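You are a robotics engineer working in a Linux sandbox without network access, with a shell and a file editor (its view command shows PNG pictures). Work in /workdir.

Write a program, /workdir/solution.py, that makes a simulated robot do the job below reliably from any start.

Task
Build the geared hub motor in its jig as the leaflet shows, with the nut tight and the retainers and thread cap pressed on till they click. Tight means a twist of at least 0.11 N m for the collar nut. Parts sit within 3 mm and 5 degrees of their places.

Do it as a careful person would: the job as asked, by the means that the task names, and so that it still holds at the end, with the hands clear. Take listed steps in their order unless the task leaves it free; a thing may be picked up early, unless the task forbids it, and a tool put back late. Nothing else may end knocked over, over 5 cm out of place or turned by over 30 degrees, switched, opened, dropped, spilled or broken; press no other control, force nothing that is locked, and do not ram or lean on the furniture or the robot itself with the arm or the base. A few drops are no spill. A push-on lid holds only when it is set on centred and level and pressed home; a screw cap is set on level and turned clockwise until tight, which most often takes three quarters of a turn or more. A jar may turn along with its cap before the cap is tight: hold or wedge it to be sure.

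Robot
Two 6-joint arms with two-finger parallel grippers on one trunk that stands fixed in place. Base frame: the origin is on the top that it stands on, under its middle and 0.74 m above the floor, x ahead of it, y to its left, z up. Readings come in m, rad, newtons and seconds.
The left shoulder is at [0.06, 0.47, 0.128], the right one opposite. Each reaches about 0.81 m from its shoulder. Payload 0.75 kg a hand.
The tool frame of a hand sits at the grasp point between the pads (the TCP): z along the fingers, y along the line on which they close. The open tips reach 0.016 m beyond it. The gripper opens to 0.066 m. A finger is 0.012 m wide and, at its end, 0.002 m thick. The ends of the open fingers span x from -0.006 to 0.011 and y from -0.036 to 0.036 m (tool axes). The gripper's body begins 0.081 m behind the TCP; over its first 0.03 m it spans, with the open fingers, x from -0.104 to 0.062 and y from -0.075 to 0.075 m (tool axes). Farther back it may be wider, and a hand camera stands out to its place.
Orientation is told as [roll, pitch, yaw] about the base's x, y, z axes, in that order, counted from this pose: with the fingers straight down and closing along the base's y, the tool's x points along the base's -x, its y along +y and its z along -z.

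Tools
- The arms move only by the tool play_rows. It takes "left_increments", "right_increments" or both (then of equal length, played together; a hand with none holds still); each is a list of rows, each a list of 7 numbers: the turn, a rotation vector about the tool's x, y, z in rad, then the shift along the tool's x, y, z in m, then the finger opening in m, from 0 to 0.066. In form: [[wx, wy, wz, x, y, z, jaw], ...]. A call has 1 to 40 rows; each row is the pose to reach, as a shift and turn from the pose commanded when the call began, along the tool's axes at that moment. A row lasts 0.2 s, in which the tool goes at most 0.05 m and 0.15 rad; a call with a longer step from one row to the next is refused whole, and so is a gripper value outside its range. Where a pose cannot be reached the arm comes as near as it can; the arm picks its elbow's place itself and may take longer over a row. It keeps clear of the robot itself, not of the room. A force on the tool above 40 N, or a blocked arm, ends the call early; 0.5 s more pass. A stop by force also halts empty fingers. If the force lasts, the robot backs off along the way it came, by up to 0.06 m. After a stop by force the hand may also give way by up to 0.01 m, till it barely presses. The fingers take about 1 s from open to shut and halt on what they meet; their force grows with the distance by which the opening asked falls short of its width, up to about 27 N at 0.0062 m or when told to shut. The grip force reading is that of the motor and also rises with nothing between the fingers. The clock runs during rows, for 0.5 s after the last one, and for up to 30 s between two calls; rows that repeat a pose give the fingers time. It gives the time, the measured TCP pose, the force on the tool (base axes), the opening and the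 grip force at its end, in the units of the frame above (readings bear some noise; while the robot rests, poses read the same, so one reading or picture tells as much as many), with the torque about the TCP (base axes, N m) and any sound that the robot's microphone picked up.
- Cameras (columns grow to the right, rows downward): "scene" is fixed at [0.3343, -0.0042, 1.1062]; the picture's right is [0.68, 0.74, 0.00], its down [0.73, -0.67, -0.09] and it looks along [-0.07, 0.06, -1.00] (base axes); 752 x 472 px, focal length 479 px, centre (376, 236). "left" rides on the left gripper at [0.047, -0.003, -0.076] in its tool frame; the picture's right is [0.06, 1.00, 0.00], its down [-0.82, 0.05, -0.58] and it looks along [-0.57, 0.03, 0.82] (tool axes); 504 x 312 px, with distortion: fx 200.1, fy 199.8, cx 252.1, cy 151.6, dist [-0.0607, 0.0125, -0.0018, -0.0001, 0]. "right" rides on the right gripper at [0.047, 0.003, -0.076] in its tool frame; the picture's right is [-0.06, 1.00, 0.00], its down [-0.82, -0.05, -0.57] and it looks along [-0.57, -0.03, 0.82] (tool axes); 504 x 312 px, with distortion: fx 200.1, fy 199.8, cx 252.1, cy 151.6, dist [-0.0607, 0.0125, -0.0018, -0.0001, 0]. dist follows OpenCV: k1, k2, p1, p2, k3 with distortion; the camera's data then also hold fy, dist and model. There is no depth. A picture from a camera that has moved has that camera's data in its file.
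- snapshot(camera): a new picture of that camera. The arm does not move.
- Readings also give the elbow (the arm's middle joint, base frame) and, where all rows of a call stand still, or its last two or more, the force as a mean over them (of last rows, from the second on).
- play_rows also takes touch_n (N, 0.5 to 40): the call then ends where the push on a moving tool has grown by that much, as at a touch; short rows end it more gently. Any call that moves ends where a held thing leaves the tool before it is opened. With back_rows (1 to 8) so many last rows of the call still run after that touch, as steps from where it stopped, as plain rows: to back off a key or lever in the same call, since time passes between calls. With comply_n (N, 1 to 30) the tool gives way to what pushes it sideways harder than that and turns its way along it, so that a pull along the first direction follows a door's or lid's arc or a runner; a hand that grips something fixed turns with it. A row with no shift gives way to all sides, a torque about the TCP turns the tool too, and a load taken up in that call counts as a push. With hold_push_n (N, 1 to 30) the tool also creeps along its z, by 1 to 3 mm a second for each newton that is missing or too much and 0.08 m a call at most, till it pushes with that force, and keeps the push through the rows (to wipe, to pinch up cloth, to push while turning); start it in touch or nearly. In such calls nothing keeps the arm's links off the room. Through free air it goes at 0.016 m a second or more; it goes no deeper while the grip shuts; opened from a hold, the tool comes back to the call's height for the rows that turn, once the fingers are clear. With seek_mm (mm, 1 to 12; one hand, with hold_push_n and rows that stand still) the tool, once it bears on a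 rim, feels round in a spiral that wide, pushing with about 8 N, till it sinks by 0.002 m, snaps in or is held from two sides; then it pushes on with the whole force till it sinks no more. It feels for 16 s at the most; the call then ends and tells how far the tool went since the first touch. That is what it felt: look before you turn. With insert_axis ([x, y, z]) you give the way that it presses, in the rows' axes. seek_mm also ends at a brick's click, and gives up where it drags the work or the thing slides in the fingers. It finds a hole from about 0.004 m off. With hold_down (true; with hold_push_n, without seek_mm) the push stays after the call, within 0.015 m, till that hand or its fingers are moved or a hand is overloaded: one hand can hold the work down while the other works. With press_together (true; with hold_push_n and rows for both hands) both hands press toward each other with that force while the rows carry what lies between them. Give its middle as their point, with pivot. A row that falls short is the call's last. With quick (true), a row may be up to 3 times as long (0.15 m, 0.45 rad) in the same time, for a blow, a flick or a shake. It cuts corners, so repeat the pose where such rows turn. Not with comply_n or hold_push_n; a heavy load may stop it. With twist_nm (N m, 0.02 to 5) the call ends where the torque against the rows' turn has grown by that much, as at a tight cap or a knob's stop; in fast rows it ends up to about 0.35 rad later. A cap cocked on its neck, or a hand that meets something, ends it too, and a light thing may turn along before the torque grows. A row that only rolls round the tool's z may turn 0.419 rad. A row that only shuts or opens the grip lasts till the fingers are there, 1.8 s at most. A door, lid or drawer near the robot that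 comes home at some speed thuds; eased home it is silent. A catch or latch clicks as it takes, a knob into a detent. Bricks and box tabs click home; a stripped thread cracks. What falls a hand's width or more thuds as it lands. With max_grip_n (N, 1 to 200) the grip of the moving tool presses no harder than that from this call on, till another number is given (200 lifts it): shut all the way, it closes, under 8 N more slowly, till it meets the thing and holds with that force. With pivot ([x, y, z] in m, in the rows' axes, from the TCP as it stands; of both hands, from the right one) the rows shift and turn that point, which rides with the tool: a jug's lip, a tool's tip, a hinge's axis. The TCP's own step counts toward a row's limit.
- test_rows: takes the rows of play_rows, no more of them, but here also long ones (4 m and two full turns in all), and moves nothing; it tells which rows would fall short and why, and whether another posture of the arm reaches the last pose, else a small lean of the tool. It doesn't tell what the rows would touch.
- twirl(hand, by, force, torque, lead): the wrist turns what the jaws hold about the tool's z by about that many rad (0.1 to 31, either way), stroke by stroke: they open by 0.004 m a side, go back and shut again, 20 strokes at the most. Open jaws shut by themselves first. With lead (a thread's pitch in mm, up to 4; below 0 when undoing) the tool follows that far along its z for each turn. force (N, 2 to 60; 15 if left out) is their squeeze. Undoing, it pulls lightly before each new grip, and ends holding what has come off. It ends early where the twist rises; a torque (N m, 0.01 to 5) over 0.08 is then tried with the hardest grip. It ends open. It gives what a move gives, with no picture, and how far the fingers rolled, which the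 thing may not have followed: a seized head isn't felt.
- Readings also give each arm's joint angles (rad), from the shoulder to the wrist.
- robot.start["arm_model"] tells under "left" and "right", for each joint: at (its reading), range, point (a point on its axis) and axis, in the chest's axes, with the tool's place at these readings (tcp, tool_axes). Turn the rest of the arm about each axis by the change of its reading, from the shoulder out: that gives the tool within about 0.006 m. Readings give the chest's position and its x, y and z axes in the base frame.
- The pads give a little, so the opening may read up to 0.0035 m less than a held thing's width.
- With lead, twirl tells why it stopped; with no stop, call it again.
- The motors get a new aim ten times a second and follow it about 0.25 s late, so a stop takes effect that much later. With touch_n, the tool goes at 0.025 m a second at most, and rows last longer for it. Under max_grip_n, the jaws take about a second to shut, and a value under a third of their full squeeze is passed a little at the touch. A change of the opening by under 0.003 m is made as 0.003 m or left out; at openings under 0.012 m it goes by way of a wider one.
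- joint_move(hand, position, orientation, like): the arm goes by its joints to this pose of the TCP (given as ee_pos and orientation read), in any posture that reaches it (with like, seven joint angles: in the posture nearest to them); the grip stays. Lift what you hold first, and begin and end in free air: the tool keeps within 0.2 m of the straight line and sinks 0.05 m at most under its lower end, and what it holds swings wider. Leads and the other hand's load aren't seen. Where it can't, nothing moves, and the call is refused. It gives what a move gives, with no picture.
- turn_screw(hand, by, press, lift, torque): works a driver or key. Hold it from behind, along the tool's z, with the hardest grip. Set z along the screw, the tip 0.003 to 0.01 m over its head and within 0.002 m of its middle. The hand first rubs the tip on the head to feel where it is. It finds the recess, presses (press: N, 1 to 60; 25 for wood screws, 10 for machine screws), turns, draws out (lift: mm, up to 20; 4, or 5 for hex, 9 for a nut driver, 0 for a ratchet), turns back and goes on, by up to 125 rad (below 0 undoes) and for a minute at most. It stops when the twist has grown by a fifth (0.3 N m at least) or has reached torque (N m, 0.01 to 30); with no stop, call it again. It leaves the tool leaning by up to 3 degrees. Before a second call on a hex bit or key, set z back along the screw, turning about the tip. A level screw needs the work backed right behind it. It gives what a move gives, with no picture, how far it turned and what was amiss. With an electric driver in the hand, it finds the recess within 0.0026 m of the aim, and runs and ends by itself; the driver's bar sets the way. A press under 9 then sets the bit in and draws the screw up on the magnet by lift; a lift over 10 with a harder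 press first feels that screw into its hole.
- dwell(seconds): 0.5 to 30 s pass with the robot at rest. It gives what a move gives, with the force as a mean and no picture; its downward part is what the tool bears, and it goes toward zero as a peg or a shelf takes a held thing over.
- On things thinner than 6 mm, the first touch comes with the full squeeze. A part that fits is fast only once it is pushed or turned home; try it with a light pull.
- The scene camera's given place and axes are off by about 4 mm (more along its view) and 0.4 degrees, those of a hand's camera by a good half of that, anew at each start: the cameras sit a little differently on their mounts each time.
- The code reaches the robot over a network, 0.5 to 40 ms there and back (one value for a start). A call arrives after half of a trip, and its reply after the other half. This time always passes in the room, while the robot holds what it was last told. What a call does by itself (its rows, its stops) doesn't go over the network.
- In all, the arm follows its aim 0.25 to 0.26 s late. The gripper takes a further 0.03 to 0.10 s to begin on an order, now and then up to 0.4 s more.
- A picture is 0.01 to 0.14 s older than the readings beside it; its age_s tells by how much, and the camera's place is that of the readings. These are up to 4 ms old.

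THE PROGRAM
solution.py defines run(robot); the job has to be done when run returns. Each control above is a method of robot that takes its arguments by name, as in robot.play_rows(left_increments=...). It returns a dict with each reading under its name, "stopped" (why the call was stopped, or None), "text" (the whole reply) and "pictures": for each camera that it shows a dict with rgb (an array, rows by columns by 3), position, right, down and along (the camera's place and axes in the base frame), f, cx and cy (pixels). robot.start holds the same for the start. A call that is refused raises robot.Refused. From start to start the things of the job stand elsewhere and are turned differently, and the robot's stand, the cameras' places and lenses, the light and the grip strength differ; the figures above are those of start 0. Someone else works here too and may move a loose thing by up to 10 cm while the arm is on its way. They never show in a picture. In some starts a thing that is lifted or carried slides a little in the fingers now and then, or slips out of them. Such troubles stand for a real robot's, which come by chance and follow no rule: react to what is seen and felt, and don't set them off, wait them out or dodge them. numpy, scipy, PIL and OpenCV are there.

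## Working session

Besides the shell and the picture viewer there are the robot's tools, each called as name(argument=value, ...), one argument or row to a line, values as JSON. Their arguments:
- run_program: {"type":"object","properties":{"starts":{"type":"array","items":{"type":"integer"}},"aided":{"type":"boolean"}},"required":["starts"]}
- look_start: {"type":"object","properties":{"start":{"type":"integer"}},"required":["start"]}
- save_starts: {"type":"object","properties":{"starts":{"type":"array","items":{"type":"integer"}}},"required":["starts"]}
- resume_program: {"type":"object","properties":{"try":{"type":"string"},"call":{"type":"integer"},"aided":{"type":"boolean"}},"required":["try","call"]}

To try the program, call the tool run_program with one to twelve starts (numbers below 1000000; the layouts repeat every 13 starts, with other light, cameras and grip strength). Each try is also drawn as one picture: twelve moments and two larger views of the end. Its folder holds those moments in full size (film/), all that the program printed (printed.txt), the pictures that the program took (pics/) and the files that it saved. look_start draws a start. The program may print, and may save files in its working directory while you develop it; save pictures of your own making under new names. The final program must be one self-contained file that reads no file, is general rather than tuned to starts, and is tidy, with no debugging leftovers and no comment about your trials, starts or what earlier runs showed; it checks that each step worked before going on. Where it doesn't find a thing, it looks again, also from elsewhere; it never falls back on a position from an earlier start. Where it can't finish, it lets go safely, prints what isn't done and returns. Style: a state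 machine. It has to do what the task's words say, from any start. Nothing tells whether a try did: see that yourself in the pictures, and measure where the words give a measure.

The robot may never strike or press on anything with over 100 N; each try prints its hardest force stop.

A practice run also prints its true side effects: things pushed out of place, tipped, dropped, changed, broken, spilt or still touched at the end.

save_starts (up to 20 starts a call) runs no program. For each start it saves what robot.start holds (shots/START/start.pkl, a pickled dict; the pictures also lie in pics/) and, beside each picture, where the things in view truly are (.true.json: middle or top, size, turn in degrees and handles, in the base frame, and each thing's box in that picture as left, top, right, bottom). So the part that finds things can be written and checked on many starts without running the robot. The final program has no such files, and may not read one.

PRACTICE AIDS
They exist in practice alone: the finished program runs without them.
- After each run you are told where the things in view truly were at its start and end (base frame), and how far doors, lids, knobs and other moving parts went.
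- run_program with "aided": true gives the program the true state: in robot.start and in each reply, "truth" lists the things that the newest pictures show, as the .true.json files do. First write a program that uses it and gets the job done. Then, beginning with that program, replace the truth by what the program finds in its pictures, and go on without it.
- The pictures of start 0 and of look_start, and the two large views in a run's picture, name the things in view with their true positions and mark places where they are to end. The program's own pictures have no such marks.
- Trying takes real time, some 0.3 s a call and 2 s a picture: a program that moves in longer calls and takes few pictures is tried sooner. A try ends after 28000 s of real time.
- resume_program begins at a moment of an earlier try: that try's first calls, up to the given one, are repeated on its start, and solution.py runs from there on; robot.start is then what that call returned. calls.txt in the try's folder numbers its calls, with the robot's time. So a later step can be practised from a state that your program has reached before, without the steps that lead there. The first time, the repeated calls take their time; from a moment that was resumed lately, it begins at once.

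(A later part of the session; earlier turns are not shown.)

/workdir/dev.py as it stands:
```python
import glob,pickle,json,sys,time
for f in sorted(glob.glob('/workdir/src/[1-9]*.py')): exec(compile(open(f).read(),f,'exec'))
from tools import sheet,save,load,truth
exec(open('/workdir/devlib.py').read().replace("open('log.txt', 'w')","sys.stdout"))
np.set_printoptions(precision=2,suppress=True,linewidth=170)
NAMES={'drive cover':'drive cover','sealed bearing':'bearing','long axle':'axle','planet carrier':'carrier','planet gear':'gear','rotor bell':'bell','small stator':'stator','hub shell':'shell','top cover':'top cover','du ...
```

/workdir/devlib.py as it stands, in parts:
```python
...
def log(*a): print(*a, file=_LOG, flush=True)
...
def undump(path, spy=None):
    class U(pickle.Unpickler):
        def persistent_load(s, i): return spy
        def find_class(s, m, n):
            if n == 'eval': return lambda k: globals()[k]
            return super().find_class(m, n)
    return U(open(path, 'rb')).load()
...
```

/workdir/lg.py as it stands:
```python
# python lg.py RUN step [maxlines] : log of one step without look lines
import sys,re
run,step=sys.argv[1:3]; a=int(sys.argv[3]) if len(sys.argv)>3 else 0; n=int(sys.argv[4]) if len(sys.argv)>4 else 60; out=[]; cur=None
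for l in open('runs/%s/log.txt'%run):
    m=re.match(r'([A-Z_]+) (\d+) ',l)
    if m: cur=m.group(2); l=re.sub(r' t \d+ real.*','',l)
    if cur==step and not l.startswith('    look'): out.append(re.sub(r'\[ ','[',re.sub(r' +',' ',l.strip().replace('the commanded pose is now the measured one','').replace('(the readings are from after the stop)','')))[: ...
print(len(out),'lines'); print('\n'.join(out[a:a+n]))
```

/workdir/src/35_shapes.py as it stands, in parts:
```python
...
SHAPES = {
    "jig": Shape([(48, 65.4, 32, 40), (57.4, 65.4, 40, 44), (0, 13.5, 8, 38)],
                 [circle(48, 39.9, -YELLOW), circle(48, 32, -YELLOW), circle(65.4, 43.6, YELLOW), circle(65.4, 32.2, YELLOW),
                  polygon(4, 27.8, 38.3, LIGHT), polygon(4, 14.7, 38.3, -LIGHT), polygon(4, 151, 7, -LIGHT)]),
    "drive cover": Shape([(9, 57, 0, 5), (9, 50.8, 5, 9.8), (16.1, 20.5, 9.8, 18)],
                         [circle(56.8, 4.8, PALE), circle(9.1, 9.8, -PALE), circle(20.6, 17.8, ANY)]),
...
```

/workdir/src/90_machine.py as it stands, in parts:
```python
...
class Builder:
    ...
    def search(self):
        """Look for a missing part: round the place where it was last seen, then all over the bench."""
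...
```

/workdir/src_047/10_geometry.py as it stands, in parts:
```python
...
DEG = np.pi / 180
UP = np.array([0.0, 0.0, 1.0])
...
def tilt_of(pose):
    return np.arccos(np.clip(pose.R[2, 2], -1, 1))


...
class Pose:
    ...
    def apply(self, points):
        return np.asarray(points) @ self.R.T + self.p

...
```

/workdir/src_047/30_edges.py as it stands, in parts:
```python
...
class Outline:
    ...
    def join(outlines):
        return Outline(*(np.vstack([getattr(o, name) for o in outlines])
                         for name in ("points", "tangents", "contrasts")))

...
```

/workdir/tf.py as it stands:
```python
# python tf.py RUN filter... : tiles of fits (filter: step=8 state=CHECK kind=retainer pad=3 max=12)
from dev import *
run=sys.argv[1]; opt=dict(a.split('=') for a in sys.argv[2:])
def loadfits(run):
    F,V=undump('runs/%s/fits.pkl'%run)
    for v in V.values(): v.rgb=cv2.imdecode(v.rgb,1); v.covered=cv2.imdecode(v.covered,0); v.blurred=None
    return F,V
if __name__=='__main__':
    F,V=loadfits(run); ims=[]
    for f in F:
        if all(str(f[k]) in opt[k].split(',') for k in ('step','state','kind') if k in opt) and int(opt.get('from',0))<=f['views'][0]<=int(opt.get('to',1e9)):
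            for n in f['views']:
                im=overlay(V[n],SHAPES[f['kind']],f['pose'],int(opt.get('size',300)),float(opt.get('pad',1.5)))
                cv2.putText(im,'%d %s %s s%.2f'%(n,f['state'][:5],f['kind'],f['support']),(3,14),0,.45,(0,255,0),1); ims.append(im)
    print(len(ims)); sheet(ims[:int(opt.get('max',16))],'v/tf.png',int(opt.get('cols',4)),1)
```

View /workdir/v/tf.png

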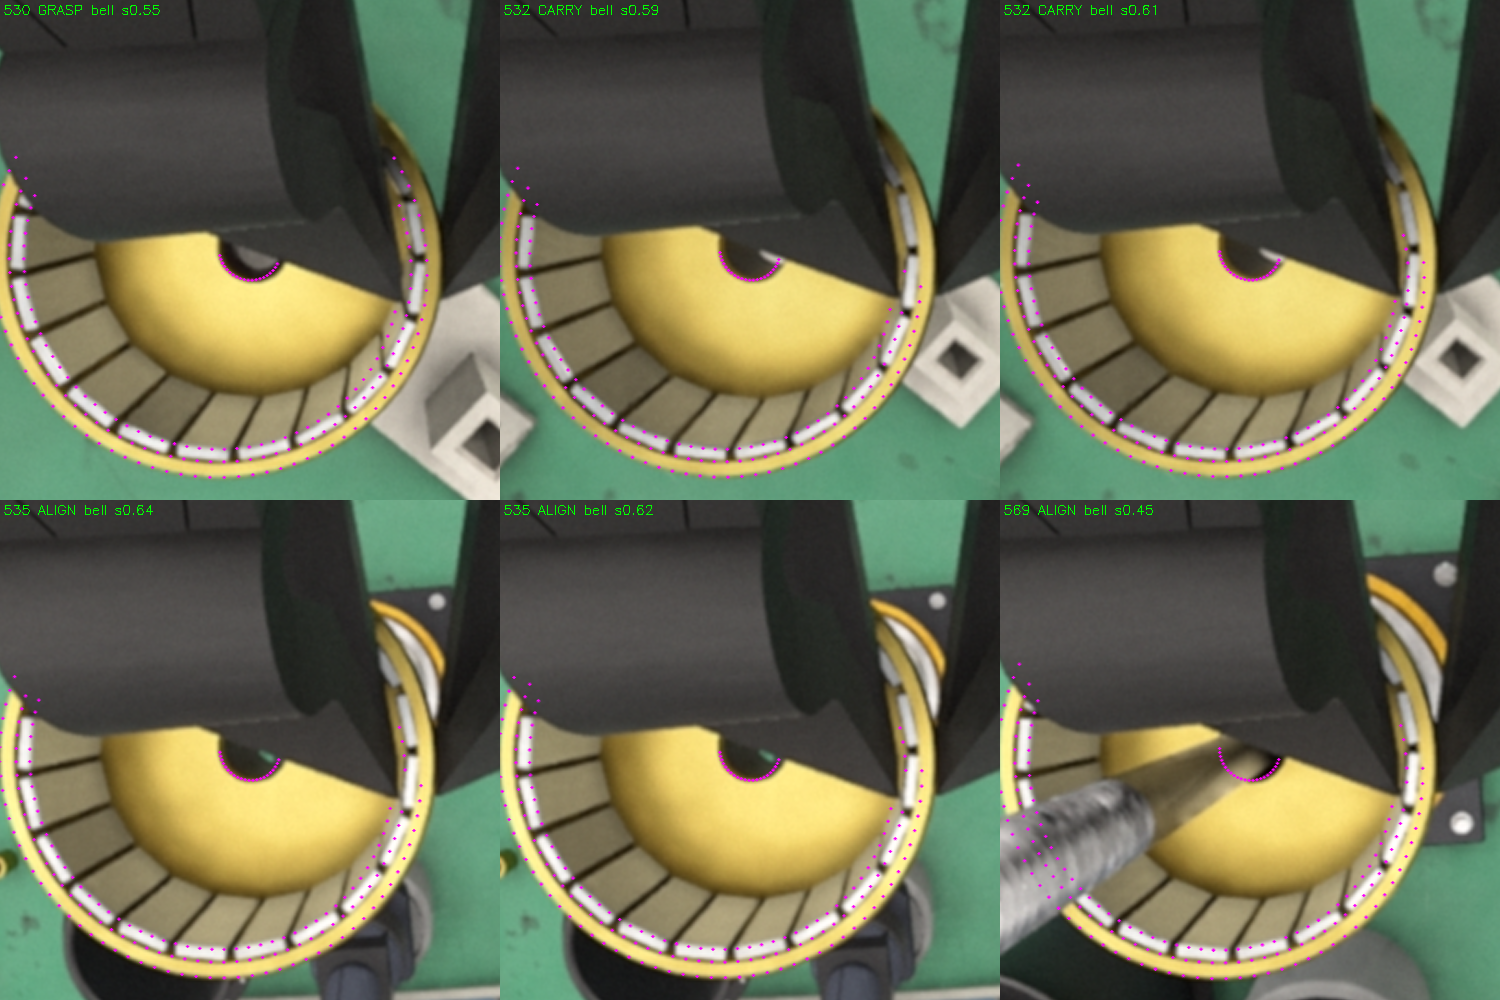

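```bash
cd /workdir && cat > t43.py <<'E'
# errors of the fits against the truth, by kind and state (the fit that was used: likelier)
import sys; args=sys.argv[1:]; sys.argv=['x','']
from tf import *
rows={}
for r in sorted(glob.glob('runs/%s*'%args[0])):
    F,V=undump(r+'/fits.pkl'); i=0
    while i<len(F):
        f=F[i]; i+=1
        if i<len(F) and F[i]['views']==f['views'] and F[i]['kind']==f['kind'] and F[i]['tries']>1000:
            g=F[i]; i+=1; f=g if g['support']>f['support']+.08 else f
        t=f['truth']
        if t is None or f['state']=='SEARCH': continue
        e=(f['pose'].apply(UP*t['size'][2]/2)-t['centre'])*1e3
        if np.linalg.norm(e)>25: continue
        rows.setdefault((f['kind'],f['state']),[]).append([np.hypot(*e[:2]),e[2],tilt_of(f['pose'])/DEG-t['tilt'],f['support']])
for k in SHAPES:
    s=''
    for st in ('REACH','GRASP','ALIGN','CHECK'):
        a=np.array(rows.get((k,st),[]))
        s+=' |%s'%st[0]+(' n%-3d xy %.1f/%.1f z%+.1f t%+.1f/%.1f s%.2f'%(len(a),np.median(a[:,0]),np.percentile(a[:,0],95),np.median(a[:,1]),np.median(a[:,2]),np.percentile(abs(a[:,2]),95),np.median(a[:,3])) if len(a) else ' '*38)
    print('%-9s'%k[:9],s)
E
OMP_NUM_THREADS=1 python t43.py 048
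```

```text
jig        |R                                       |G                                       |A                                       |C                                      
drive cov  |R n10  xy 0.5/0.7 z+0.0 t+0.0/0.0 s0.84 |G n10  xy 0.5/0.7 z+0.0 t+0.0/0.0 s0.83 |A n10  xy 0.4/0.7 z+0.2 t+0.1/0.5 s0.83 |C n10  xy 0.4/0.6 z+0.2 t+0.1/0.2 s0.74
bearing    |R n36  xy 0.3/0.6 z+0.0 t+0.0/2.3 s0.97 |G n23  xy 0.4/0.8 z+0.0 t+0.0/0.4 s0.89 |A n21  xy 0.5/1.0 z-0.2 t-0.2/1.6 s0.80 |C n40  xy 0.5/0.9 z-0.0 t+0.3/1.6 s0.94
axle       |R n9   xy 0.3/0.5 z-0.0 t+0.2/0.3 s0.80 |G n9   xy 0.4/0.6 z-0.0 t+0.2/0.5 s0.83 |A n9   xy 0.6/0.8 z+0.1 t+0.2/0.6 s0.86 |C n250 xy 0.4/0.8 z-0.0 t+0.2/1.0 s0.66
carrier    |R n9   xy 0.6/0.9 z+0.0 t+0.0/0.0 s0.60 |G n9   xy 0.6/1.1 z+0.0 t+0.0/0.0 s0.58 |A n39  xy 0.5/1.7 z-0.0 t+0.2/0.7 s0.57 |C n211 xy 0.6/1.4 z-0.0 t+0.3/0.8 s0.60
gear       |R n29  xy 0.4/0.8 z+0.0 t+0.0/0.0 s0.62 |G n29  xy 0.5/0.9 z+0.0 t+0.0/1.0 s0.71 |A n39  xy 0.6/1.2 z-0.1 t-0.5/1.1 s0.81 |C n28  xy 0.5/0.7 z+0.2 t+0.6/1.6 s0.81
retainer   |R n9   xy 0.5/0.8 z-0.5 t+0.0/0.0 s0.88 |G n9   xy 0.5/1.4 z-0.5 t+0.0/0.0 s0.87 |A n9   xy 0.6/1.3 z-0.1 t-0.2/2.3 s0.82 |C n26  xy 0.4/0.9 z-0.7 t+0.3/0.7 s0.76
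bell       |R n10  xy 0.2/0.4 z-0.5 t+0.0/0.0 s0.84 |G n10  xy 1.2/2.1 z-0.5 t-3.0/4.0 s0.53 |A n25  xy 1.2/2.1 z-0.4 t-2.8/3.6 s0.47 |C n9   xy 0.3/0.7 z-0.1 t+0.2/0.5 s0.90
stator     |R n11  xy 0.5/1.2 z+0.0 t+0.0/2.3 s0.79 |G n11  xy 0.4/1.4 z+0.0 t+0.0/1.7 s0.71 |A n11  xy 0.4/1.1 z+0.4 t+0.0/0.5 s0.78 |C n10  xy 1.0/1.7 z+0.2 t+0.8/4.3 s0.75
shell      |R n9   xy 0.7/1.0 z-0.5 t+0.0/0.0 s0.44 |G n9   xy 1.1/3.4 z-0.5 t+0.0/0.6 s0.28 |A n9   xy 1.3/2.0 z-1.6 t-0.4/1.2 s0.40 |C n9   xy 0.8/1.2 z-1.2 t+0.3/0.5 s0.55
top cover  |R n10  xy 0.4/0.7 z+0.0 t+0.0/0.0 s0.91 |G n10  xy 0.5/0.9 z+0.0 t+0.0/0.0 s0.70 |A n11  xy 0.5/1.0 z+0.1 t+0.2/0.5 s0.81 |C n9   xy 0.4/0.6 z+0.0 t+0.1/0.2 s0.91
seal       |R n33  xy 0.4/0.7 z-0.5 t+0.0/5.5 s0.90 |G n32  xy 0.5/0.8 z-0.5 t+0.0/4.3 s0.69 |A n34  xy 0.5/1.1 z-1.4 t-1.7/4.7 s0.94 |C n32  xy 0.4/0.9 z-0.6 t-0.8/30.2 s0.97
spacer     |R n12  xy 0.3/0.7 z+0.0 t+0.0/8.1 s0.93 |G n12  xy 0.3/1.2 z+0.0 t+0.0/7.6 s0.63 |A n16  xy 0.5/1.1 z+0.5 t+0.1/3.0 s0.74 |C n10  xy 0.7/1.3 z-0.3 t+3.5/8.0 s0.77
washer     |R n12  xy 0.3/0.8 z+0.0 t+0.0/14.8 s0.88 |G n12  xy 0.4/0.9 z+0.0 t+0.0/14.7 s0.82 |A n23  xy 0.6/1.0 z+0.8 t+0.3/28.7 s0.59 |C n11  xy 0.7/2.6 z-0.2 t+1.1/36.3 s0.98
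nut        |R                                       |G                                       |A                                       |C                                      
cap        |R                                       |G                                       |A                                       |C                                      
```

```bash
cd /workdir && export OMP_NUM_THREADS=1 && python rf.py spacer '048_*' show=REACH,HELD,CHECK n=4 size=300 pad=1.6 && cp v/tf.png v/a.png && python rf.py washer '048_*' show=REACH,HELD,CHECK n=4 size=300 pad=1.5 && python -c "
import cv2,numpy as np
a,b=cv2.imread('v/a.png'),cv2.imread('v/tf.png'); cv2.imwrite('v/tf.png',np.vstack([a[300:],b[300:]]))"
```

```text
spacer 46 groups; held tilts true/adj [(0, 0), (0, 0), (2, 2), (0, 0), (0, 0), (0, 0), (0, 0), (1, 1), (1, 1), (0, 0), (1, 2), (0, 0), (0, 0), (0, 0)]
   [ 6.5 13.6] -> [ 6.8 13.3]  | far n1690 in 0.63/0.49/0.47 inward [-58 -40 -14] | near n992 in 0.92/0.80/0.95 inward [-59 -40  -8]
   [ 9.8 13.8] -> [10.  13.1]  | far n1440 in 0.92/0.97/0.50 inward [72 35  1] | near n748 in 0.99/0.76/0.94 inward [84 60 30]
washer 44 groups; held tilts true/adj [(0, 0), (0, 0), (2, 1), (0, 0), (0, 0), (2, 1), (0, 0), (1, 1), (0, 0), (0, 0), (0, 0), (3, 3), (0, 0), (0, 0)]
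   [7.  3.9] -> [7.1 3.1]  | far n1563 in 0.94/0.75/0.42 inward [-61 -61 -62] | near n1029 in 1.00/0.85/0.97 inward [-83 -83 -83]
   [14.8  3.8] -> [14.9  2.9]  | far n1491 in 0.82/0.88/0.75 inward [49 44 29] | near n744 in 1.00/0.69/0.92 inward [90 82 70]
```

View /workdir/v/tf.png

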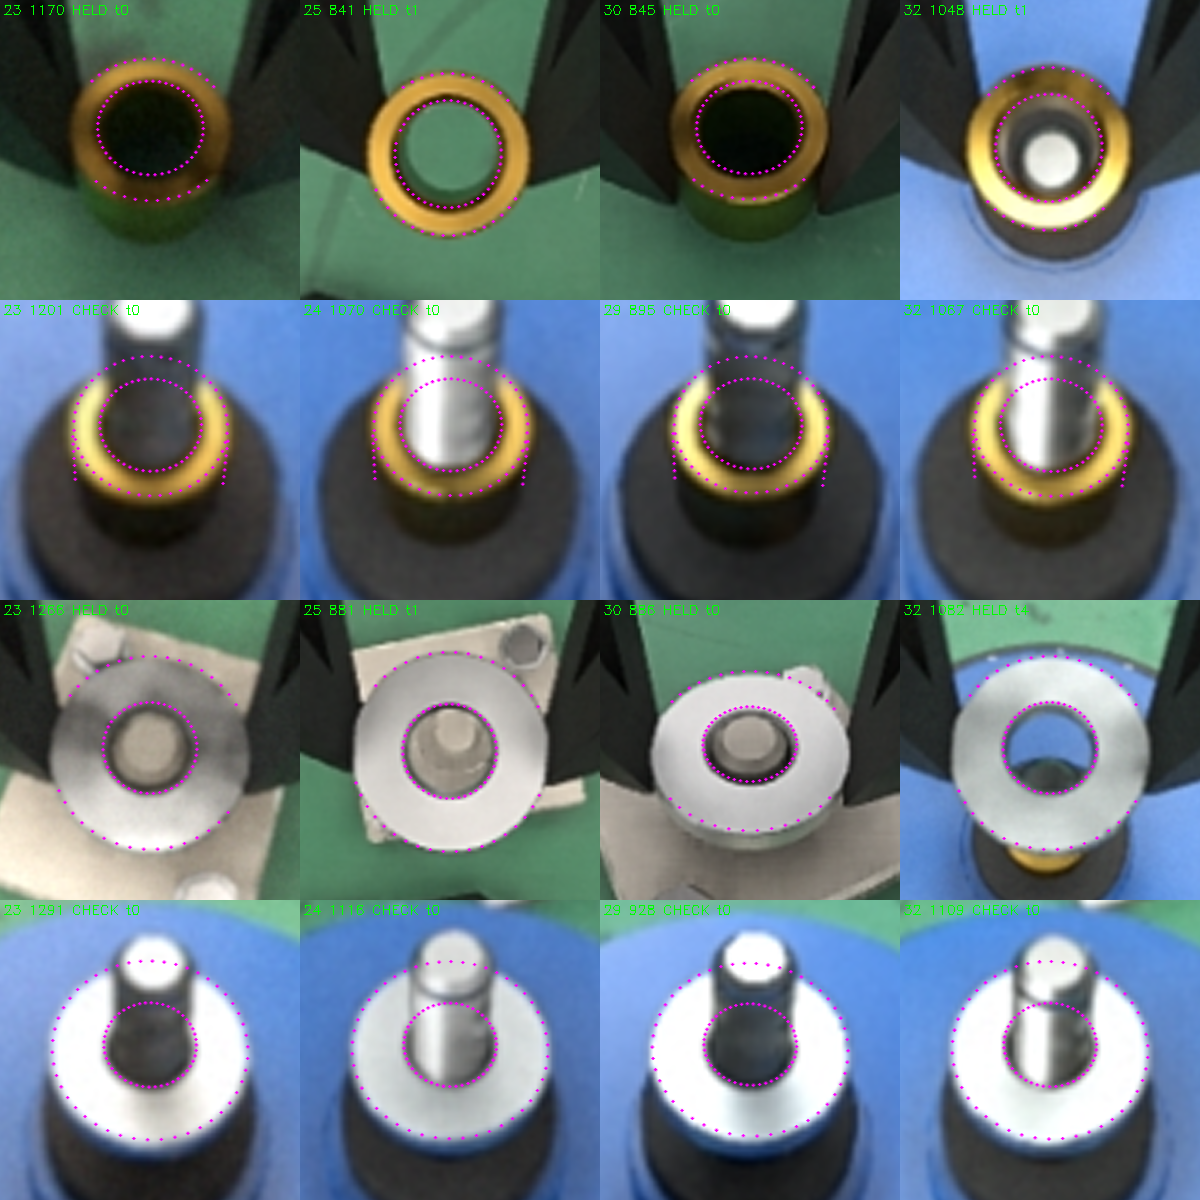

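```bash
cd /workdir && for a in "23 16" "23 17" "24 16" "28 11" "23 4"; do set -- $a; echo "== $a"; python lg.py 048_start$1 $2 0 400 | grep -A4 '^CHECK' | grep -v '^--' | cut -c1-140 | head -10; done; python t41.py 048 16 | grep -o '\-> .*' | tr '\n' ';'
```

```text
== 23 16
CHECK 16 spacer call 1199
fit axle s0.63 n115 at [168. -8.4 12. ] d [-0. 0. 0.] [-0.1 -0.2 -0. ] tilt 1.5 ERR [0.5 0.5 -0. ] tilt 0
fit spacer s0.74 n163 at [167.5 -7.8 157.7] d [-0. -0. -0.9] [-0.3 -0.1 0. ] tilt 3.4 ERR [0.3 -0.2 -0.3] tilt 0
fit spacer s0.83 n162 at [167.5 -9.3 158.2] d [-0. -1.5 0.5] [-6.2 -0.1 -0. ] tilt 7.5 ERR [0.2 -1. 0.2] tilt 0
ASTRAY
CHECK 16 spacer call 1255
fit axle s0.59 n108 at [168. -8.4 12. ] d [0. -0. 0.] [0.2 0.2 -0. ] tilt 2.6 ERR [-0.2 0.3 -0.1] tilt 0
fit spacer s0.72 n162 at [167.7 -8. 157.7] d [-0.3 0.1 -0.9] [-0.3 -0. -0. ] tilt 5.9 ERR [0.5 0.5 -0.3] tilt 0
fit spacer s0.78 n161 at [168.1 -9.8 158.3] d [0.4 -1.7 0.5] [-7. -1.5 -0. ] tilt 9.6 ERR [0.7 -0.4 0.2] tilt 0
== 23 17
CHECK 17 washer call 1289
fit axle s0.61 n106 at [168. -8.4 12. ] d [0. 0. 0.] [0.1 0.1 -0. ] tilt 4.5 ERR [-0. 0.2 -0.3] tilt 0
fit washer s0.71 n144 at [167.9 -7.7 171.9] d [-0.4 0.6 -0.8] [-0.5 0.1 0. ] tilt 10.1 ERR [0.7 -0.1 -0.2] tilt 0
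fit washer s0.83 n143 at [167.9 -8.1 172.1] d [-0. -0.5 0.2] [-7.5 0.1 0. ] tilt 12.9 ERR [0.7 -0.4 0. ] tilt 0
ASTRAY
CHECK 17 washer call 1362
fit axle s0.42 n98 at [168. -8.4 12. ] d [0. -0. 0.] [0. 0.1 -0. ] tilt 7.9 ERR [0.1 0.1 -0.9] tilt 0
fit washer s0.54 n141 at [168.5 -7.6 171.7] d [-0.1 0.7 -0.7] [-0.2 -0.1 0. ] tilt 17.5 ERR [0.3 0.9 -0.4] tilt 0
fit washer s0.54 n139 at [168.6 -8. 172.1] d [0.1 -0.4 0.4] [-6.1 -1.3 0. ] tilt 18.6 ERR [0.3 0.7 -0. ] tilt 0
ASTRAY
== 24 16
CHECK 16 spacer call 1001
fit axle s0.66 n113 at [171.7 -7.5 12. ] d [0. 0. 0.] [0. 0.1 0. ] tilt 0.3 ERR [0.1 -0.1 -0. ] tilt 0
fit spacer s0.67 n162 at [171.1 -7. 156.9] d [-0. -0.1 -1.7] [-0.1 -0.1 -0. ] tilt 0.5 ERR [-0.2 0.1 -1.1] tilt 0
fit spacer s0.75 n162 at [172.4 -8.6 157.2] d [1.3 -1.6 0.3] [-6.2 -4.8 -0. ] tilt 8.4 ERR [0.5 -0.8 -0.9] tilt 0
ASTRAY
CHECK 16 spacer call 1068
fit axle s0.59 n111 at [171.7 -7.5 12. ] d [-0. 0. 0.] [-0. -0. -0.] tilt 0.4 ERR [0. -0. -0.] tilt 0
fit spacer s0.73 n162 at [171.1 -6.5 157.7] d [0.1 0.3 -0.9] [-0.2 -0.2 0. ] tilt 0.7 ERR [-0.2 -0.4 -0.3] tilt 0
fit spacer s0.83 n162 at [172.4 -7.6 158. ] d [1.3 -1.1 0.3] [-4.5 -5. 0. ] tilt 7.3 ERR [0.6 -1. -0. ] tilt 0
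== 28 11
CHECK 11 stator call 575
fit axle s0.71 n194 at [171.7 -10.5 12. ] d [0.1 0.1 0. ] [-0.3 0. 0. ] tilt 0.3 ERR [0.3 0.3 -0. ] tilt 0
fit stator s0.59 n184 at [171.2 -11.4 101.9] d [-0.6 -1.3 1.4] [-1.9 1.2 0. ] tilt 2.5 ERR [0.1 -1.4 1.1] tilt 1
fit stator s0.69 n174 at [169. -8.5 101. ] d [-2.9 1.6 0.5] [2.6 4.7 0. ] tilt 5.3 ERR [-1.1 0.1 0.2] tilt 1
ASTRAY
CHECK 11 stator call 639
fit axle s0.70 n194 at [171.8 -10.5 12. ] d [0.1 0. 0. ] [-0.2 -0.1 0. ] tilt 0.5 ERR [0.1 -0.4 -0. ] tilt 0
fit stator s0.63 n180 at [171.3 -11.4 101.6] d [-0.5 -1.7 1.1] [-2.3 0.9 -0. ] tilt 2.9 ERR [-0. -1.2 0.8] tilt 1
fit stator s0.72 n151 at [169.4 -10.3 101. ] d [-1.9 1.1 -0.6] [1.5 2.9 -0.1] tilt 4.0 ERR [-0.9 -0.6 0.2] tilt 1
== 23 4
CHECK 4 gear call 240
fit axle s0.65 n272 at [168.2 -8.4 12. ] d [0. -0.1 0. ] [0.2 -0.1 0. ] tilt 0.0 ERR [-0. 0.1 -0. ] tilt 0
fit carrier s0.42 n750 at [167.9 -8. 63. ] d [-0.1 0. 0. ] [-0. 0. 0.] tilt 0.2 ERR [-1.3 0.4 0. ] tilt 0
fit carrier s0.42 n750 at [168. -8. 63.] d [-0.1 0. 0. ] [0. -0. -6.] tilt 0.2 ERR [-1.3 0.4 0. ] tilt 0
fit gear s0.75 n310 at [143.8 8.5 73.1] d [-2. -3.7 0.1] [1.4 0.4 0. ] tilt 1.6 ERR [-0.3 0. 0.1] tilt 0
CHECK 4 gear call 291
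fit axle s0.70 n276 at [168.3 -8.6 12. ] d [0. -0.2 0. ] [0. -0.1 0. ] tilt 0.1 ERR [-0.1 -0.1 -0. ] tilt 0
fit carrier s0.65 n756 at [168.3 -8.7 63. ] d [0.1 -0.1 0. ] [-0. 0. 0.8] tilt 0.2 ERR [0.1 -0.3 0. ] tilt 0
fit carrier s0.65 n756 at [168.4 -8.7 63. ] d [0.2 -0.1 0. ] [0. -0. -5.2] tilt 0.2 ERR [0.1 -0.3 0. ] tilt 0
fit gear s0.83 n320 at [142.2 6.2 73.2] d [-0.7 -0.9 0.2] [1.1 0.9 0. ] tilt 1.5 ERR [0.1 -0.2 0.2] tilt 0
-> s0.83 z158.2 t0/None ;-> s0.72 z157.7 t0/None;-> s0.67 z156.9 t0/None ;-> s0.83 z158. t0/None;-> s0.77 z157.8 t0/None;-> s0.70 z157.6 t0/None;-> s0.79 z157.7 t0/None;-> s0.83 z157.6 t0/None;-> s0.77 z157.7 t1/None;-> s0.73 z157.2 t0/None;
```

```bash
cd /workdir && cat > t44.py <<'E'
# ALIGN sequences that ended far off
import sys,re,glob,numpy as np
n=0; tot=0
for run in sorted(glob.glob('runs/%s*/log.txt'%sys.argv[1])):
    st=None; seq=[]
    for l in open(run).read().splitlines()+['END 99 x']:
        m=re.match(r'([A-Z_]+) (\d+) ',l)
        if m:
            if st=='ALIGN' and m.group(1)=='INSERT' and seq and first:
                first=False; tot+=1
                if np.hypot(*seq[-1][:2])>1.2: print(run[14:16],step,arm,' '.join('(%.1f %.1f %.1f t%.1f F%.0f)'%tuple(s) for s in seq))
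            st,step=m.group(1),int(m.group(2)); seq=[]; continue
        m=re.search(r'plan (\w)\w+ to (\w+).*lean (\S+) twist \S+ -> (\S+)',l)
        if m: arm=m.group(1)+m.group(3)+'/'+m.group(4); first=m.group(2)!='bench'
        m=re.search(r'\d+ part \[(.*?)\] tilt (\S+) F \[(.*?)\]',l)
        if m: seq.append([float(x) for x in m.group(1).split()]+[float(m.group(2)),float(m.group(3).split()[2])])
print(tot)
E
python t44.py 048; sed -n 1,75p src/10_geometry.py
```

```text
23 4 r-30/72 (-1.5 -0.5 98.5 t0.3 F0) (-0.2 -0.0 87.3 t1.0 F1) (1.4 -0.2 99.2 t0.1 F-1) (-3.1 -1.3 95.8 t0.3 F-0)
23 4 r-30/73 (-1.0 -0.2 95.0 t0.3 F-2) (-0.4 0.5 95.3 t0.5 F-1) (1.8 0.4 95.8 t0.6 F-1) (-1.3 -0.3 95.0 t0.2 F0)
23 14 l-0/3 (1.5 -0.5 204.5 t0.1 F2) (-0.1 -0.9 200.3 t0.2 F0) (1.1 0.8 200.4 t0.4 F-2) (0.9 0.9 201.3 t0.3 F-2)
24 2 r-0/-1 (0.1 1.3 64.5 t0.1 F2) (-0.6 -0.1 64.5 t0.3 F-1) (0.2 0.7 64.5 t0.1 F-1) (-1.0 -3.0 64.5 t0.7 F-4)
25 4 r30/78 (-1.0 0.3 94.6 t0.1 F2) (-0.5 -0.5 93.7 t0.2 F1) (2.8 0.6 94.9 t0.9 F-2) (-2.2 0.2 97.1 t0.5 F-1)
26 6 r30/77 (-0.7 -0.6 92.8 t0.4 F2) (2.2 -0.8 93.7 t0.6 F-2) (-0.1 0.9 96.7 t0.8 F-0) (-1.7 2.2 95.0 t0.6 F-1)
26 10 r-40/-94 (1.5 -0.2 202.9 t0.1 F-6) (1.2 -0.3 202.9 t0.2 F-4) (0.5 -0.5 200.9 t0.9 F-5) (-1.5 0.0 201.0 t0.9 F-7)
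28 7 l20/-76 (-0.8 -0.1 94.8 t0.3 F1) (0.6 -0.4 94.8 t0.2 F0) (0.5 -0.5 94.6 t0.4 F1) (-1.4 -2.5 94.7 t0.6 F-1)
28 15 l-0/2 (-0.2 1.1 204.9 t0.6 F2) (1.0 0.4 199.8 t0.3 F2) (-0.7 0.0 197.2 t0.2 F0) (1.7 -0.5 203.7 t0.3 F-2)
30 2 r10/3 (0.8 0.9 64.6 t0.3 F2) (-0.6 -2.9 63.3 t0.3 F-2) (0.1 -0.6 63.6 t0.2 F-1) (1.4 3.5 62.8 t0.8 F0)
30 18 l-0/-3 (-0.6 -0.8 202.0 t0.2 F1) (1.7 -0.0 200.8 t0.6 F-2) (2.0 0.5 201.0 t0.7 F-2) (-1.3 0.6 200.2 t0.2 F1)
31 2 r20/12 (-1.3 1.2 64.3 t0.3 F1) (1.4 -0.8 63.4 t0.2 F-2) (1.0 -1.4 63.3 t0.3 F-2) (1.5 2.8 64.1 t0.5 F0)
31 12 l0/9 (2.0 2.3 201.9 t0.6 F-2) (1.1 -1.5 200.2 t0.2 F-3) (-0.5 -0.4 198.1 t0.6 F-3) (1.4 3.0 202.6 t0.6 F-7)
31 17 l-20/60 (0.4 1.0 202.9 t0.5 F2) (-0.8 0.2 201.7 t0.7 F0) (-0.6 0.3 201.7 t0.6 F1) (1.1 0.6 200.0 t0.2 F-0)
32 2 r-0/-1 (1.6 1.2 65.3 t0.1 F2) (-0.1 -3.2 67.7 t0.8 F-4) (1.6 3.3 68.3 t0.3 F1) (0.6 2.2 63.7 t0.1 F2)
32 6 r30/1 (-0.6 0.1 95.5 t0.2 F2) (1.3 -0.2 94.4 t0.5 F-1) (1.5 -0.1 94.3 t0.5 F-0) (-1.4 -0.1 95.7 t0.3 F2)
192
import copy
import enum
import functools
import itertools
from dataclasses import dataclass

import cv2
import numpy as np
from scipy.spatial.transform import Rotation

MM = 1e-3
DEG = np.pi / 180
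UP = np.array([0.0, 0.0, 1.0])
HANDS = ("left", "right")
JOINTS = [0, 1, 3, 4, 5, 6]
FINGERS_DOWN = np.diag([-1.0, 1.0, -1.0])


# ---------------------------------------------------------------- geometry

def turn(vector):
    """Rotation matrix of a rotation vector."""
    return cv2.Rodrigues(np.asarray(vector, float).reshape(3, 1))[0]


def turn_of(matrix):
    """Rotation vector of a rotation matrix."""
    return Rotation.from_matrix(matrix).as_rotvec()


def unit(vector):
    return vector / np.linalg.norm(vector, axis=-1, keepdims=True)


def wrap(angle, period=2 * np.pi):
    return (angle + period / 2) % period - period / 2


def angle_about(axis, a, b):
    """The turn about an axis that takes direction a towards direction b."""
    return np.arctan2(np.linalg.det([axis, a, b]), a @ b - (axis @ a) * (axis @ b))


def heading(angle):
    return np.array([np.cos(angle), np.sin(angle), 0.0])


def at_height(point, z):
    return np.array([point[0], point[1], z])


def attitude(azimuth, lean=0.0, roll=0.0):
    """Tool axes with the camera facing azimuth; a positive lean tips the fingers that way."""
    return turn(UP * azimuth) @ turn([roll, 0, 0]) @ turn([0, -lean, 0]) @ FINGERS_DOWN


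def azimuth_of(pose):
    return np.arctan2(pose.R[1, 1], pose.R[0, 1]) - np.pi / 2


def yaw_of(pose):
    return np.arctan2(pose.R[1, 0], pose.R[0, 0])


def tilt_of(pose):
    return np.arccos(np.clip(pose.R[2, 2], -1, 1))


def upright(point, yaw=0.0):
    return Pose(point, turn(UP * yaw))


def raised(pose, by):
    return pose.moved(UP * by)
```

```bash
cd /workdir && cat > t45.py <<'E'
import sys; args=sys.argv[1:]; sys.argv=['x','']
from dev import *
np.set_printoptions(linewidth=200,suppress=True)
for run,step in (('24',2),('32',2),('28',7),('25',4),('23',4)):
    M=undump('runs/048_start%s/moves.pkl'%run); ms=[m for m in M if m['step']==step and m['state']=='ALIGN'][:4]
    print(run,step,'q',np.round(ms[0]['q'],2))
    for m in ms: print('  ',m['by'][:13],'daim',np.round((m['aims'][-1]-m['a0'])*1e3).astype(int),'dq',np.round((m['q']-m['q0'])*1e3).astype(int),'aim-q',np.round((m['aims'][-1]-m['q'])*1e3).astype(int),'lag',np.round(m['slack'][:,0]*1e3).astype(int),'band',np.round(m['slack'][:,1]*1e3,1))
E
OMP_NUM_THREADS=1 python t45.py
```

```text
24 2 q [ 1.32  0.46  0.87  0.    1.84 -0.09]
   follow/line daim [  7 -16  54   1 -40  -1] dq [  3  -6  36   0 -30  -5] aim-q [  1 -37 -17   7   8  -3] lag [ -1   9 -21   3  25  -4] band [ 2.8 13.2 10.9  2.1  5.   3.1]
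   follow/settle daim [ -6  14 -17   0  21   7] dq [-1 -2  3  2  2  3] aim-q [ -4 -21 -36   5  27   1] lag [ -1   5 -13   4  20  -2] band [ 2.5 14.3 12.8  2.1  6.   3.1]
   follow/settle daim [  2  -2   3  -5 -14   1] dq [-2 -1  2  0 -4  0] aim-q [  0 -21 -35   0  17   1] lag [ -1   5 -13   3  20  -2] band [ 2.5 14.3 12.8  2.1  6.2  3.1]
   follow/settle daim [ 3 -1  2 -1 12 -3] dq [ 0  0  1  1 10  0] aim-q [  3 -22 -34  -2  19  -2] lag [ -1   5 -13   3  21  -2] band [ 2.5 14.3 12.8  2.3  5.9  3.1]
32 2 q [ 1.33  0.46  0.86 -0.01  1.82 -0.01]
   follow/line daim [  5 -25  73   1 -52   4] dq [  0 -14  56   0 -42   1] aim-q [  2 -34 -18   1   6  -3] lag [ -2  21 -34   1  31  -5] band [ 1.3 17.3 14.8  1.7  7.6  1.4]
   follow/settle daim [  1  19 -25   3  30   0] dq [ 1  0 -8  1 19 -4] aim-q [  2 -15 -34   3  17   2] lag [ -1  16 -22   1  24  -5] band [ 1.9 18.9 14.8  1.7  7.6  1.6]
   follow/settle daim [  1 -16  19  -4 -28   2] dq [  0  -2   1   0 -18   0] aim-q [  4 -29 -16  -1   7   4] lag [  0  16 -22   1  18  -3] band [ 2.1 18.9 14.8  1.7  5.5  2.2]
   follow/settle daim [ 1 -3 12 -1 -5  2] dq [  2  -3  20   0 -13   2] aim-q [  4 -29 -24  -2  14   4] lag [  0  15 -14   1  16  -1] band [ 2.3 19.  14.8  1.9  6.   2.5]
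28 7 q [ 1.13  0.46  1.34  0.37  1.33 -1.58]
   follow/line daim [-22  33  39  50 -38 -45] dq [-17   3  42  44 -39 -41] aim-q [ -2  -4 -13   6   8  -3] lag [ 1 -3  5 -1 14  3] band [ 1.8 11.6  9.3  1.9  3.9  1.2]
   follow/settle daim [-2 -7 -4  5 -1 -4] dq [ 0  1  1  7 -5 -9] aim-q [ -3 -12 -18   4  12   3] lag [ 0 -3  5  1 13  1] band [ 1.9 11.6  9.2  1.9  4.   1.2]
   follow/settle daim [-2  1  1  4  9 -3] dq [-2  0  2  4 -1 -3] aim-q [ -3 -11 -20   3  21   4] lag [ 0 -3  5  1 14  2] band [ 2.1 11.6  9.2  1.9  3.9  1.2]
   follow/settle daim [-2  0  2  3  0  0] dq [ 1  0  0 -1 12  1] aim-q [ -6 -11 -17   8   9   2] lag [-1 -3  5  1 15  3] band [ 2.1 11.6  9.2  1.9  4.5  1.2]
25 4 q [ 1.14  0.66  1.02  0.49  1.44 -1.66]
   follow/line daim [  4  35  30 -16 -28  -7] dq [  4   6  25 -10 -28  -5] aim-q [ 2 -3 -4  3  1  5] lag [-2  3  6  3  8  9] band [ 3.5 11.6 11.   2.7  5.4  2.3]
   follow/settle daim [-9 -6 -9 11 18 -7] dq [ 0  0  3  2 -1  0] aim-q [ -8  -9 -16  11  20  -2] lag [-2  1  9  3  7  8] band [ 3.5 10.8 12.   2.5  5.6  2.3]
   follow/settle daim [-5  0  3  9  2 -7] dq [-6 -1  1  7 16 -9] aim-q [ -6  -8 -13  14   6  -1] lag [-3  1  9  5 10  5] band [ 4.5 10.8 12.   3.2  7.2  2.3]
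   follow/settle daim [ 14 -27 -19 -18 -18  11] dq [  6  -4  -4  -8 -20   6] aim-q [  1 -31 -28   4   8   4] lag [-2  1  9  6  6  4] band [ 4.3 10.8 12.   3.5  5.7  2.3]
23 4 q [ 1.6   0.7   0.99 -0.52  1.73 -1.13]
   follow/line daim [  2 -11  69   4 -50  12] dq [  5 -12  70   1 -52  11] aim-q [  2 -34 -14  -3   8  -7] lag [  2  10 -14  -8  19 -13] band [ 1.5 17.6 14.8  1.9  7.6  2. ]
   follow/settle daim [-4 53  2  2  0  2] dq [ 0 18  9 -1 -6  3] aim-q [ -2   0 -21   0  14  -8] lag [  1  10  -9  -6  17 -12] band [ 1.5 17.7 14.8  1.9  7.6  2.1]
   follow/settle daim [ -1 -55  -7   2  16   1] dq [  0 -27   4   3   7   2] aim-q [ -3 -28 -33  -1  23  -9] lag [  0   3 -10  -4  19 -11] band [ 1.9 14.5 14.8  1.9  7.4  2.1]
   follow/settle daim [ -1  43 -20   1 -18  -2] dq [  0  18 -22  -1  -1  -1] aim-q [ -4  -3 -31   1   6 -11] lag [  0   6 -10  -3  17 -11] band [ 2.1 13.6 14.8  1.9  6.7  2.1]
```

```bash
cd /workdir && sed -n 75,125p src/10_geometry.py; sed -n 1,110p src/20_model.py; ls t3*.py; head -5 t33.py t34.py t35.py t36.py 2>/dev/null | cut -c1-200
```

```text
class Pose:
    """A rigid frame: origin p, axes in the columns of R."""

    def __init__(self, p=(0, 0, 0), R=None):
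        self.p = np.array(p, float)
        self.R = np.eye(3) if R is None else np.array(R, float)

    def __matmul__(self, other):
        return Pose(self.p + self.R @ other.p, self.R @ other.R)

    def inverse(self):
        return Pose(-self.R.T @ self.p, self.R.T)

    def apply(self, points):
        return np.asarray(points) @ self.R.T + self.p

    def local(self, points):
        return (np.asarray(points) - self.p) @ self.R

    def moved(self, step):
        """Shifted by step[:3] and turned about its origin by step[3:], in the outer axes."""
        return Pose(self.p + step[:3], turn(step[3:6]) @ self.R if len(step) > 3 else self.R)

    def minus(self, other):
        """The step that takes the other pose to this one."""
        return np.r_[self.p - other.p, turn_of(self.R @ other.R.T)]


def slopes(function, size, step=1e-5):
    """Value and Jacobian of a vector function at zero."""
    value = function(np.zeros(size))
    return value, np.stack([(function(e * step) - value) / step for e in np.eye(size)], -1)


class View:
    """A picture with its lens and the camera's pose (axes: right, down, along)."""

    def __init__(self, picture):
        self.rgb = np.ascontiguousarray(picture["rgb"])
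        self.focal = np.array([picture["f"], picture.get("fy", picture["f"])])
        self.centre = np.array([picture["cx"], picture["cy"]])
        self.dist = np.array(picture.get("dist", np.zeros(5)), float)
        left, _, right = np.linalg.svd(np.array([picture[k] for k in ("right", "down", "along")]).T)
        self.read = Pose(picture["position"], left @ right)
        self.pose = self.read
        self.covered = np.zeros(self.rgb.shape[:2], np.uint8)

    @functools.lru_cache(6)
    def smooth(self):


# ---------------------------------------------------------------- arm model and self-calibration

CAMERA_ON_HAND = np.array([0.047, 0.0, -0.076])
LINK_MASSES = (0.8, 0.32, 0.4, 0.12, 0.55)
ERROR_SPREAD = np.r_[np.array([0.6, 0.6, 0.6, 3, 3, 4]) * DEG,   # joint offsets
                     np.array([0.08, 0.15, 0.3]) * DEG,          # bending per N m
                     [2 * MM] * 3, [0.3 * DEG] * 2,              # place of the arm's foot
                     [1 * MM] * 2,                               # link lengths
                     [4 * MM] * 3, [0.3 * DEG] * 3]              # camera mount
READING_NOISE = np.r_[[0.2 * MM] * 3, [0.05 * DEG] * 3]
FEATURE_NOISE = 0.6 / 200
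MAP_PITCH = 0.8 * MM
BENCH_LOW, BENCH_HIGH = np.array([-0.10, -0.56]), np.array([0.43, 0.56])


class ArmModel:
    """Kinematics of one arm, and the errors that lie between its readings and its true pose."""

    def __init__(self, start, hand):
        model = start["arm_model"][hand]
        chest = np.array(start["chest position"])
        left, _, right = np.linalg.svd(np.array(model["tool_axes"]).T)
        self.home = np.array(model["at"])[JOINTS]
        self.limits = np.array(model["range"])[JOINTS]
        self.points = np.array(model["point"])[JOINTS] + chest
        self.axes = unit(np.array(model["axis"])[JOINTS])
        self.tool = Pose(np.array(model["tcp"]) + chest, left @ right)
        self.mount = Pose(CAMERA_ON_HAND)
        self.fingers = Pose()
        self.forget()

    def forget(self):
        self.errors = np.zeros(len(ERROR_SPREAD))
        self.certainty = np.diag(ERROR_SPREAD ** -2.0)

    def chain(self, q):
        """Tool pose, joint points and joint axes."""
        frame, points, axes = Pose(), [], []
        for point, axis, angle in zip(self.points, self.axes, q - self.home):
            points.append(frame.apply(point))
            axes.append(frame.R @ axis)
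            R = turn(axis * angle)
            frame = frame @ Pose(point - R @ point, R)
        return frame @ self.tool, np.array(points), np.array(axes)

    def forward(self, q):
        return self.chain(q)[0]

    def jacobian(self, q, point=None):
        tool, points, axes = self.chain(q)
        return np.vstack([np.cross(axes, (tool.p if point is None else point) - points).T, axes.T])

    def solve(self, goal, q, forward=None):
        """Joint angles near q that give the goal, and the distance that remains."""
        q = np.array(q, float)
        for _ in range(50):
            gap = goal.minus((forward or self.forward)(q))
            if np.abs(gap).max() < 2e-6:
                break
            J = self.jacobian(q)
            step = np.linalg.solve(J.T @ J + 1e-6 * np.eye(6), J.T @ gap)
            q += step * min(1.0, 0.3 / np.abs(step).max())
        return q, np.abs(gap).max()

    def rough_joints(self, goal):
        """Joint angles for a true pose of the hand in closed form, and the places of the elbow and the wrist."""
        shoulder, axes = self.points[1], self.axes
        upper, fore = self.points[2] - shoulder, self.points[4] - self.points[2]
        span = goal.apply(self.tool.local(self.points[4])) - shoulder
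        bend = np.arccos(np.clip((span @ span - upper @ upper - fore @ fore) / 2 / np.sqrt(upper @ upper * (fore @ fore)), -1, 1))
        turns = np.zeros(6)
        turns[0] = angle_about(axes[0], upper + fore, span)
        before = angle_about(axes[2], upper, fore)
        turns[2] = np.sign(before) * bend - before
        waist, elbow = turn(axes[0] * turns[0]), turn(axes[2] * turns[2])
        turns[1] = angle_about(axes[1], upper + elbow @ fore, span @ waist)
        lifted = waist @ turn(axes[1] * turns[1])
        wrist = (lifted @ elbow).T @ goal.R @ self.tool.R.T
        before = angle_about(axes[4], axes[3], axes[5])
        turns[4] = np.sign(before) * np.arccos(np.clip(axes[3] @ wrist @ axes[5], -1, 1)) - before
        nod = turn(axes[4] * turns[4])
        turns[3] = angle_about(axes[3], nod @ axes[5], wrist @ axes[5])
        turns[5] = angle_about(axes[5], axes[4], wrist @ axes[4] @ turn(axes[3] * turns[3]) @ nod)
        return wrap(self.home + turns - self.errors[:6]), shoulder + lifted @ upper, shoulder + span

    def weight_torques(self, q):
        """The torque that the arm's own weight puts on each joint."""
        tool, points, axes = self.chain(q)
        centres = np.vstack([(points[1:5] + points[2:6]) / 2, tool.apply([-0.012, 0, -0.09])])
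        levers = np.triu(np.ones((6, 5)), -1)[..., None] * (centres - points[:, None]) * np.array(LINK_MASSES)[:, None]
        moments = 9.81 * levers.sum(1)
        return moments[:, 0] * axes[:, 1] - moments[:, 1] * axes[:, 0]

    def load_torques(self, q, weight):
        """The torque that a weight in the hand puts on each joint."""
        return -weight * self.jacobian(q)[2]

    def true_tool(self, q, errors=None):
        e = self.errors if errors is None else errors
        bent = q + e[:6]
        bent[[1, 2, 4]] += e[6:9] * self.weight_torques(q)[[1, 2, 4]]
        tool, points, _ = self.chain(bent)
        tool.p += e[14] * unit(points[2] - points[1]) + e[15] * unit(points[4] - points[2])
        tip = turn([e[12], e[13], 0])
        return Pose(points[0] - tip @ points[0] + e[9:12], tip) @ tool

    def true_camera(self, q, errors=None):
        e = self.errors if errors is None else errors
t3.py
t30.py
t31.py
t32.py
t33.py
t34.py
t35.py
t36.py
t37.py
t38.py
t39.py
==> t33.py <==
import sys; args=sys.argv[1:]; sys.argv=['x','']
from tf import *
class C(Cell):
    def __init__(s): s.parts=[]
c=C(); _l=likelier; last=[]

==> t34.py <==
from dev import *
import collections
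W={'drive cover':1.9,'axle':1.6,'carrier':4.6,'bell':4.2,'stator':5.8,'shell':6.4,'top cover':3}
X=collections.defaultdict(list)
for run in glob.glob('runs/047_start*'):

==> t35.py <==
from dev import *
run=sys.argv[1]; M=undump('runs/%s/moves.pkl'%run); B=undump('runs/%s/ck%02d.pkl'%(run,int(sys.argv[2])))[0]
print([(p.kind,np.round(p.pose.p*1e3).tolist()) for p in B.cell.parts if p.status is Status.LOOSE])
for m in M:
    if m['n'] in map(int,sys.argv[3:]):

==> t36.py <==
from dev import *
W={'drive cover':1.9,'axle':1.6,'carrier':4.6,'bell':4.2,'stator':5.8,'shell':6.4,'top cover':3}
rows=[]
for run in sorted(glob.glob('runs/047_start*')):
    M=undump(run+'/moves.pkl'); B=undump(run+'/ck00.pkl')[0]
```

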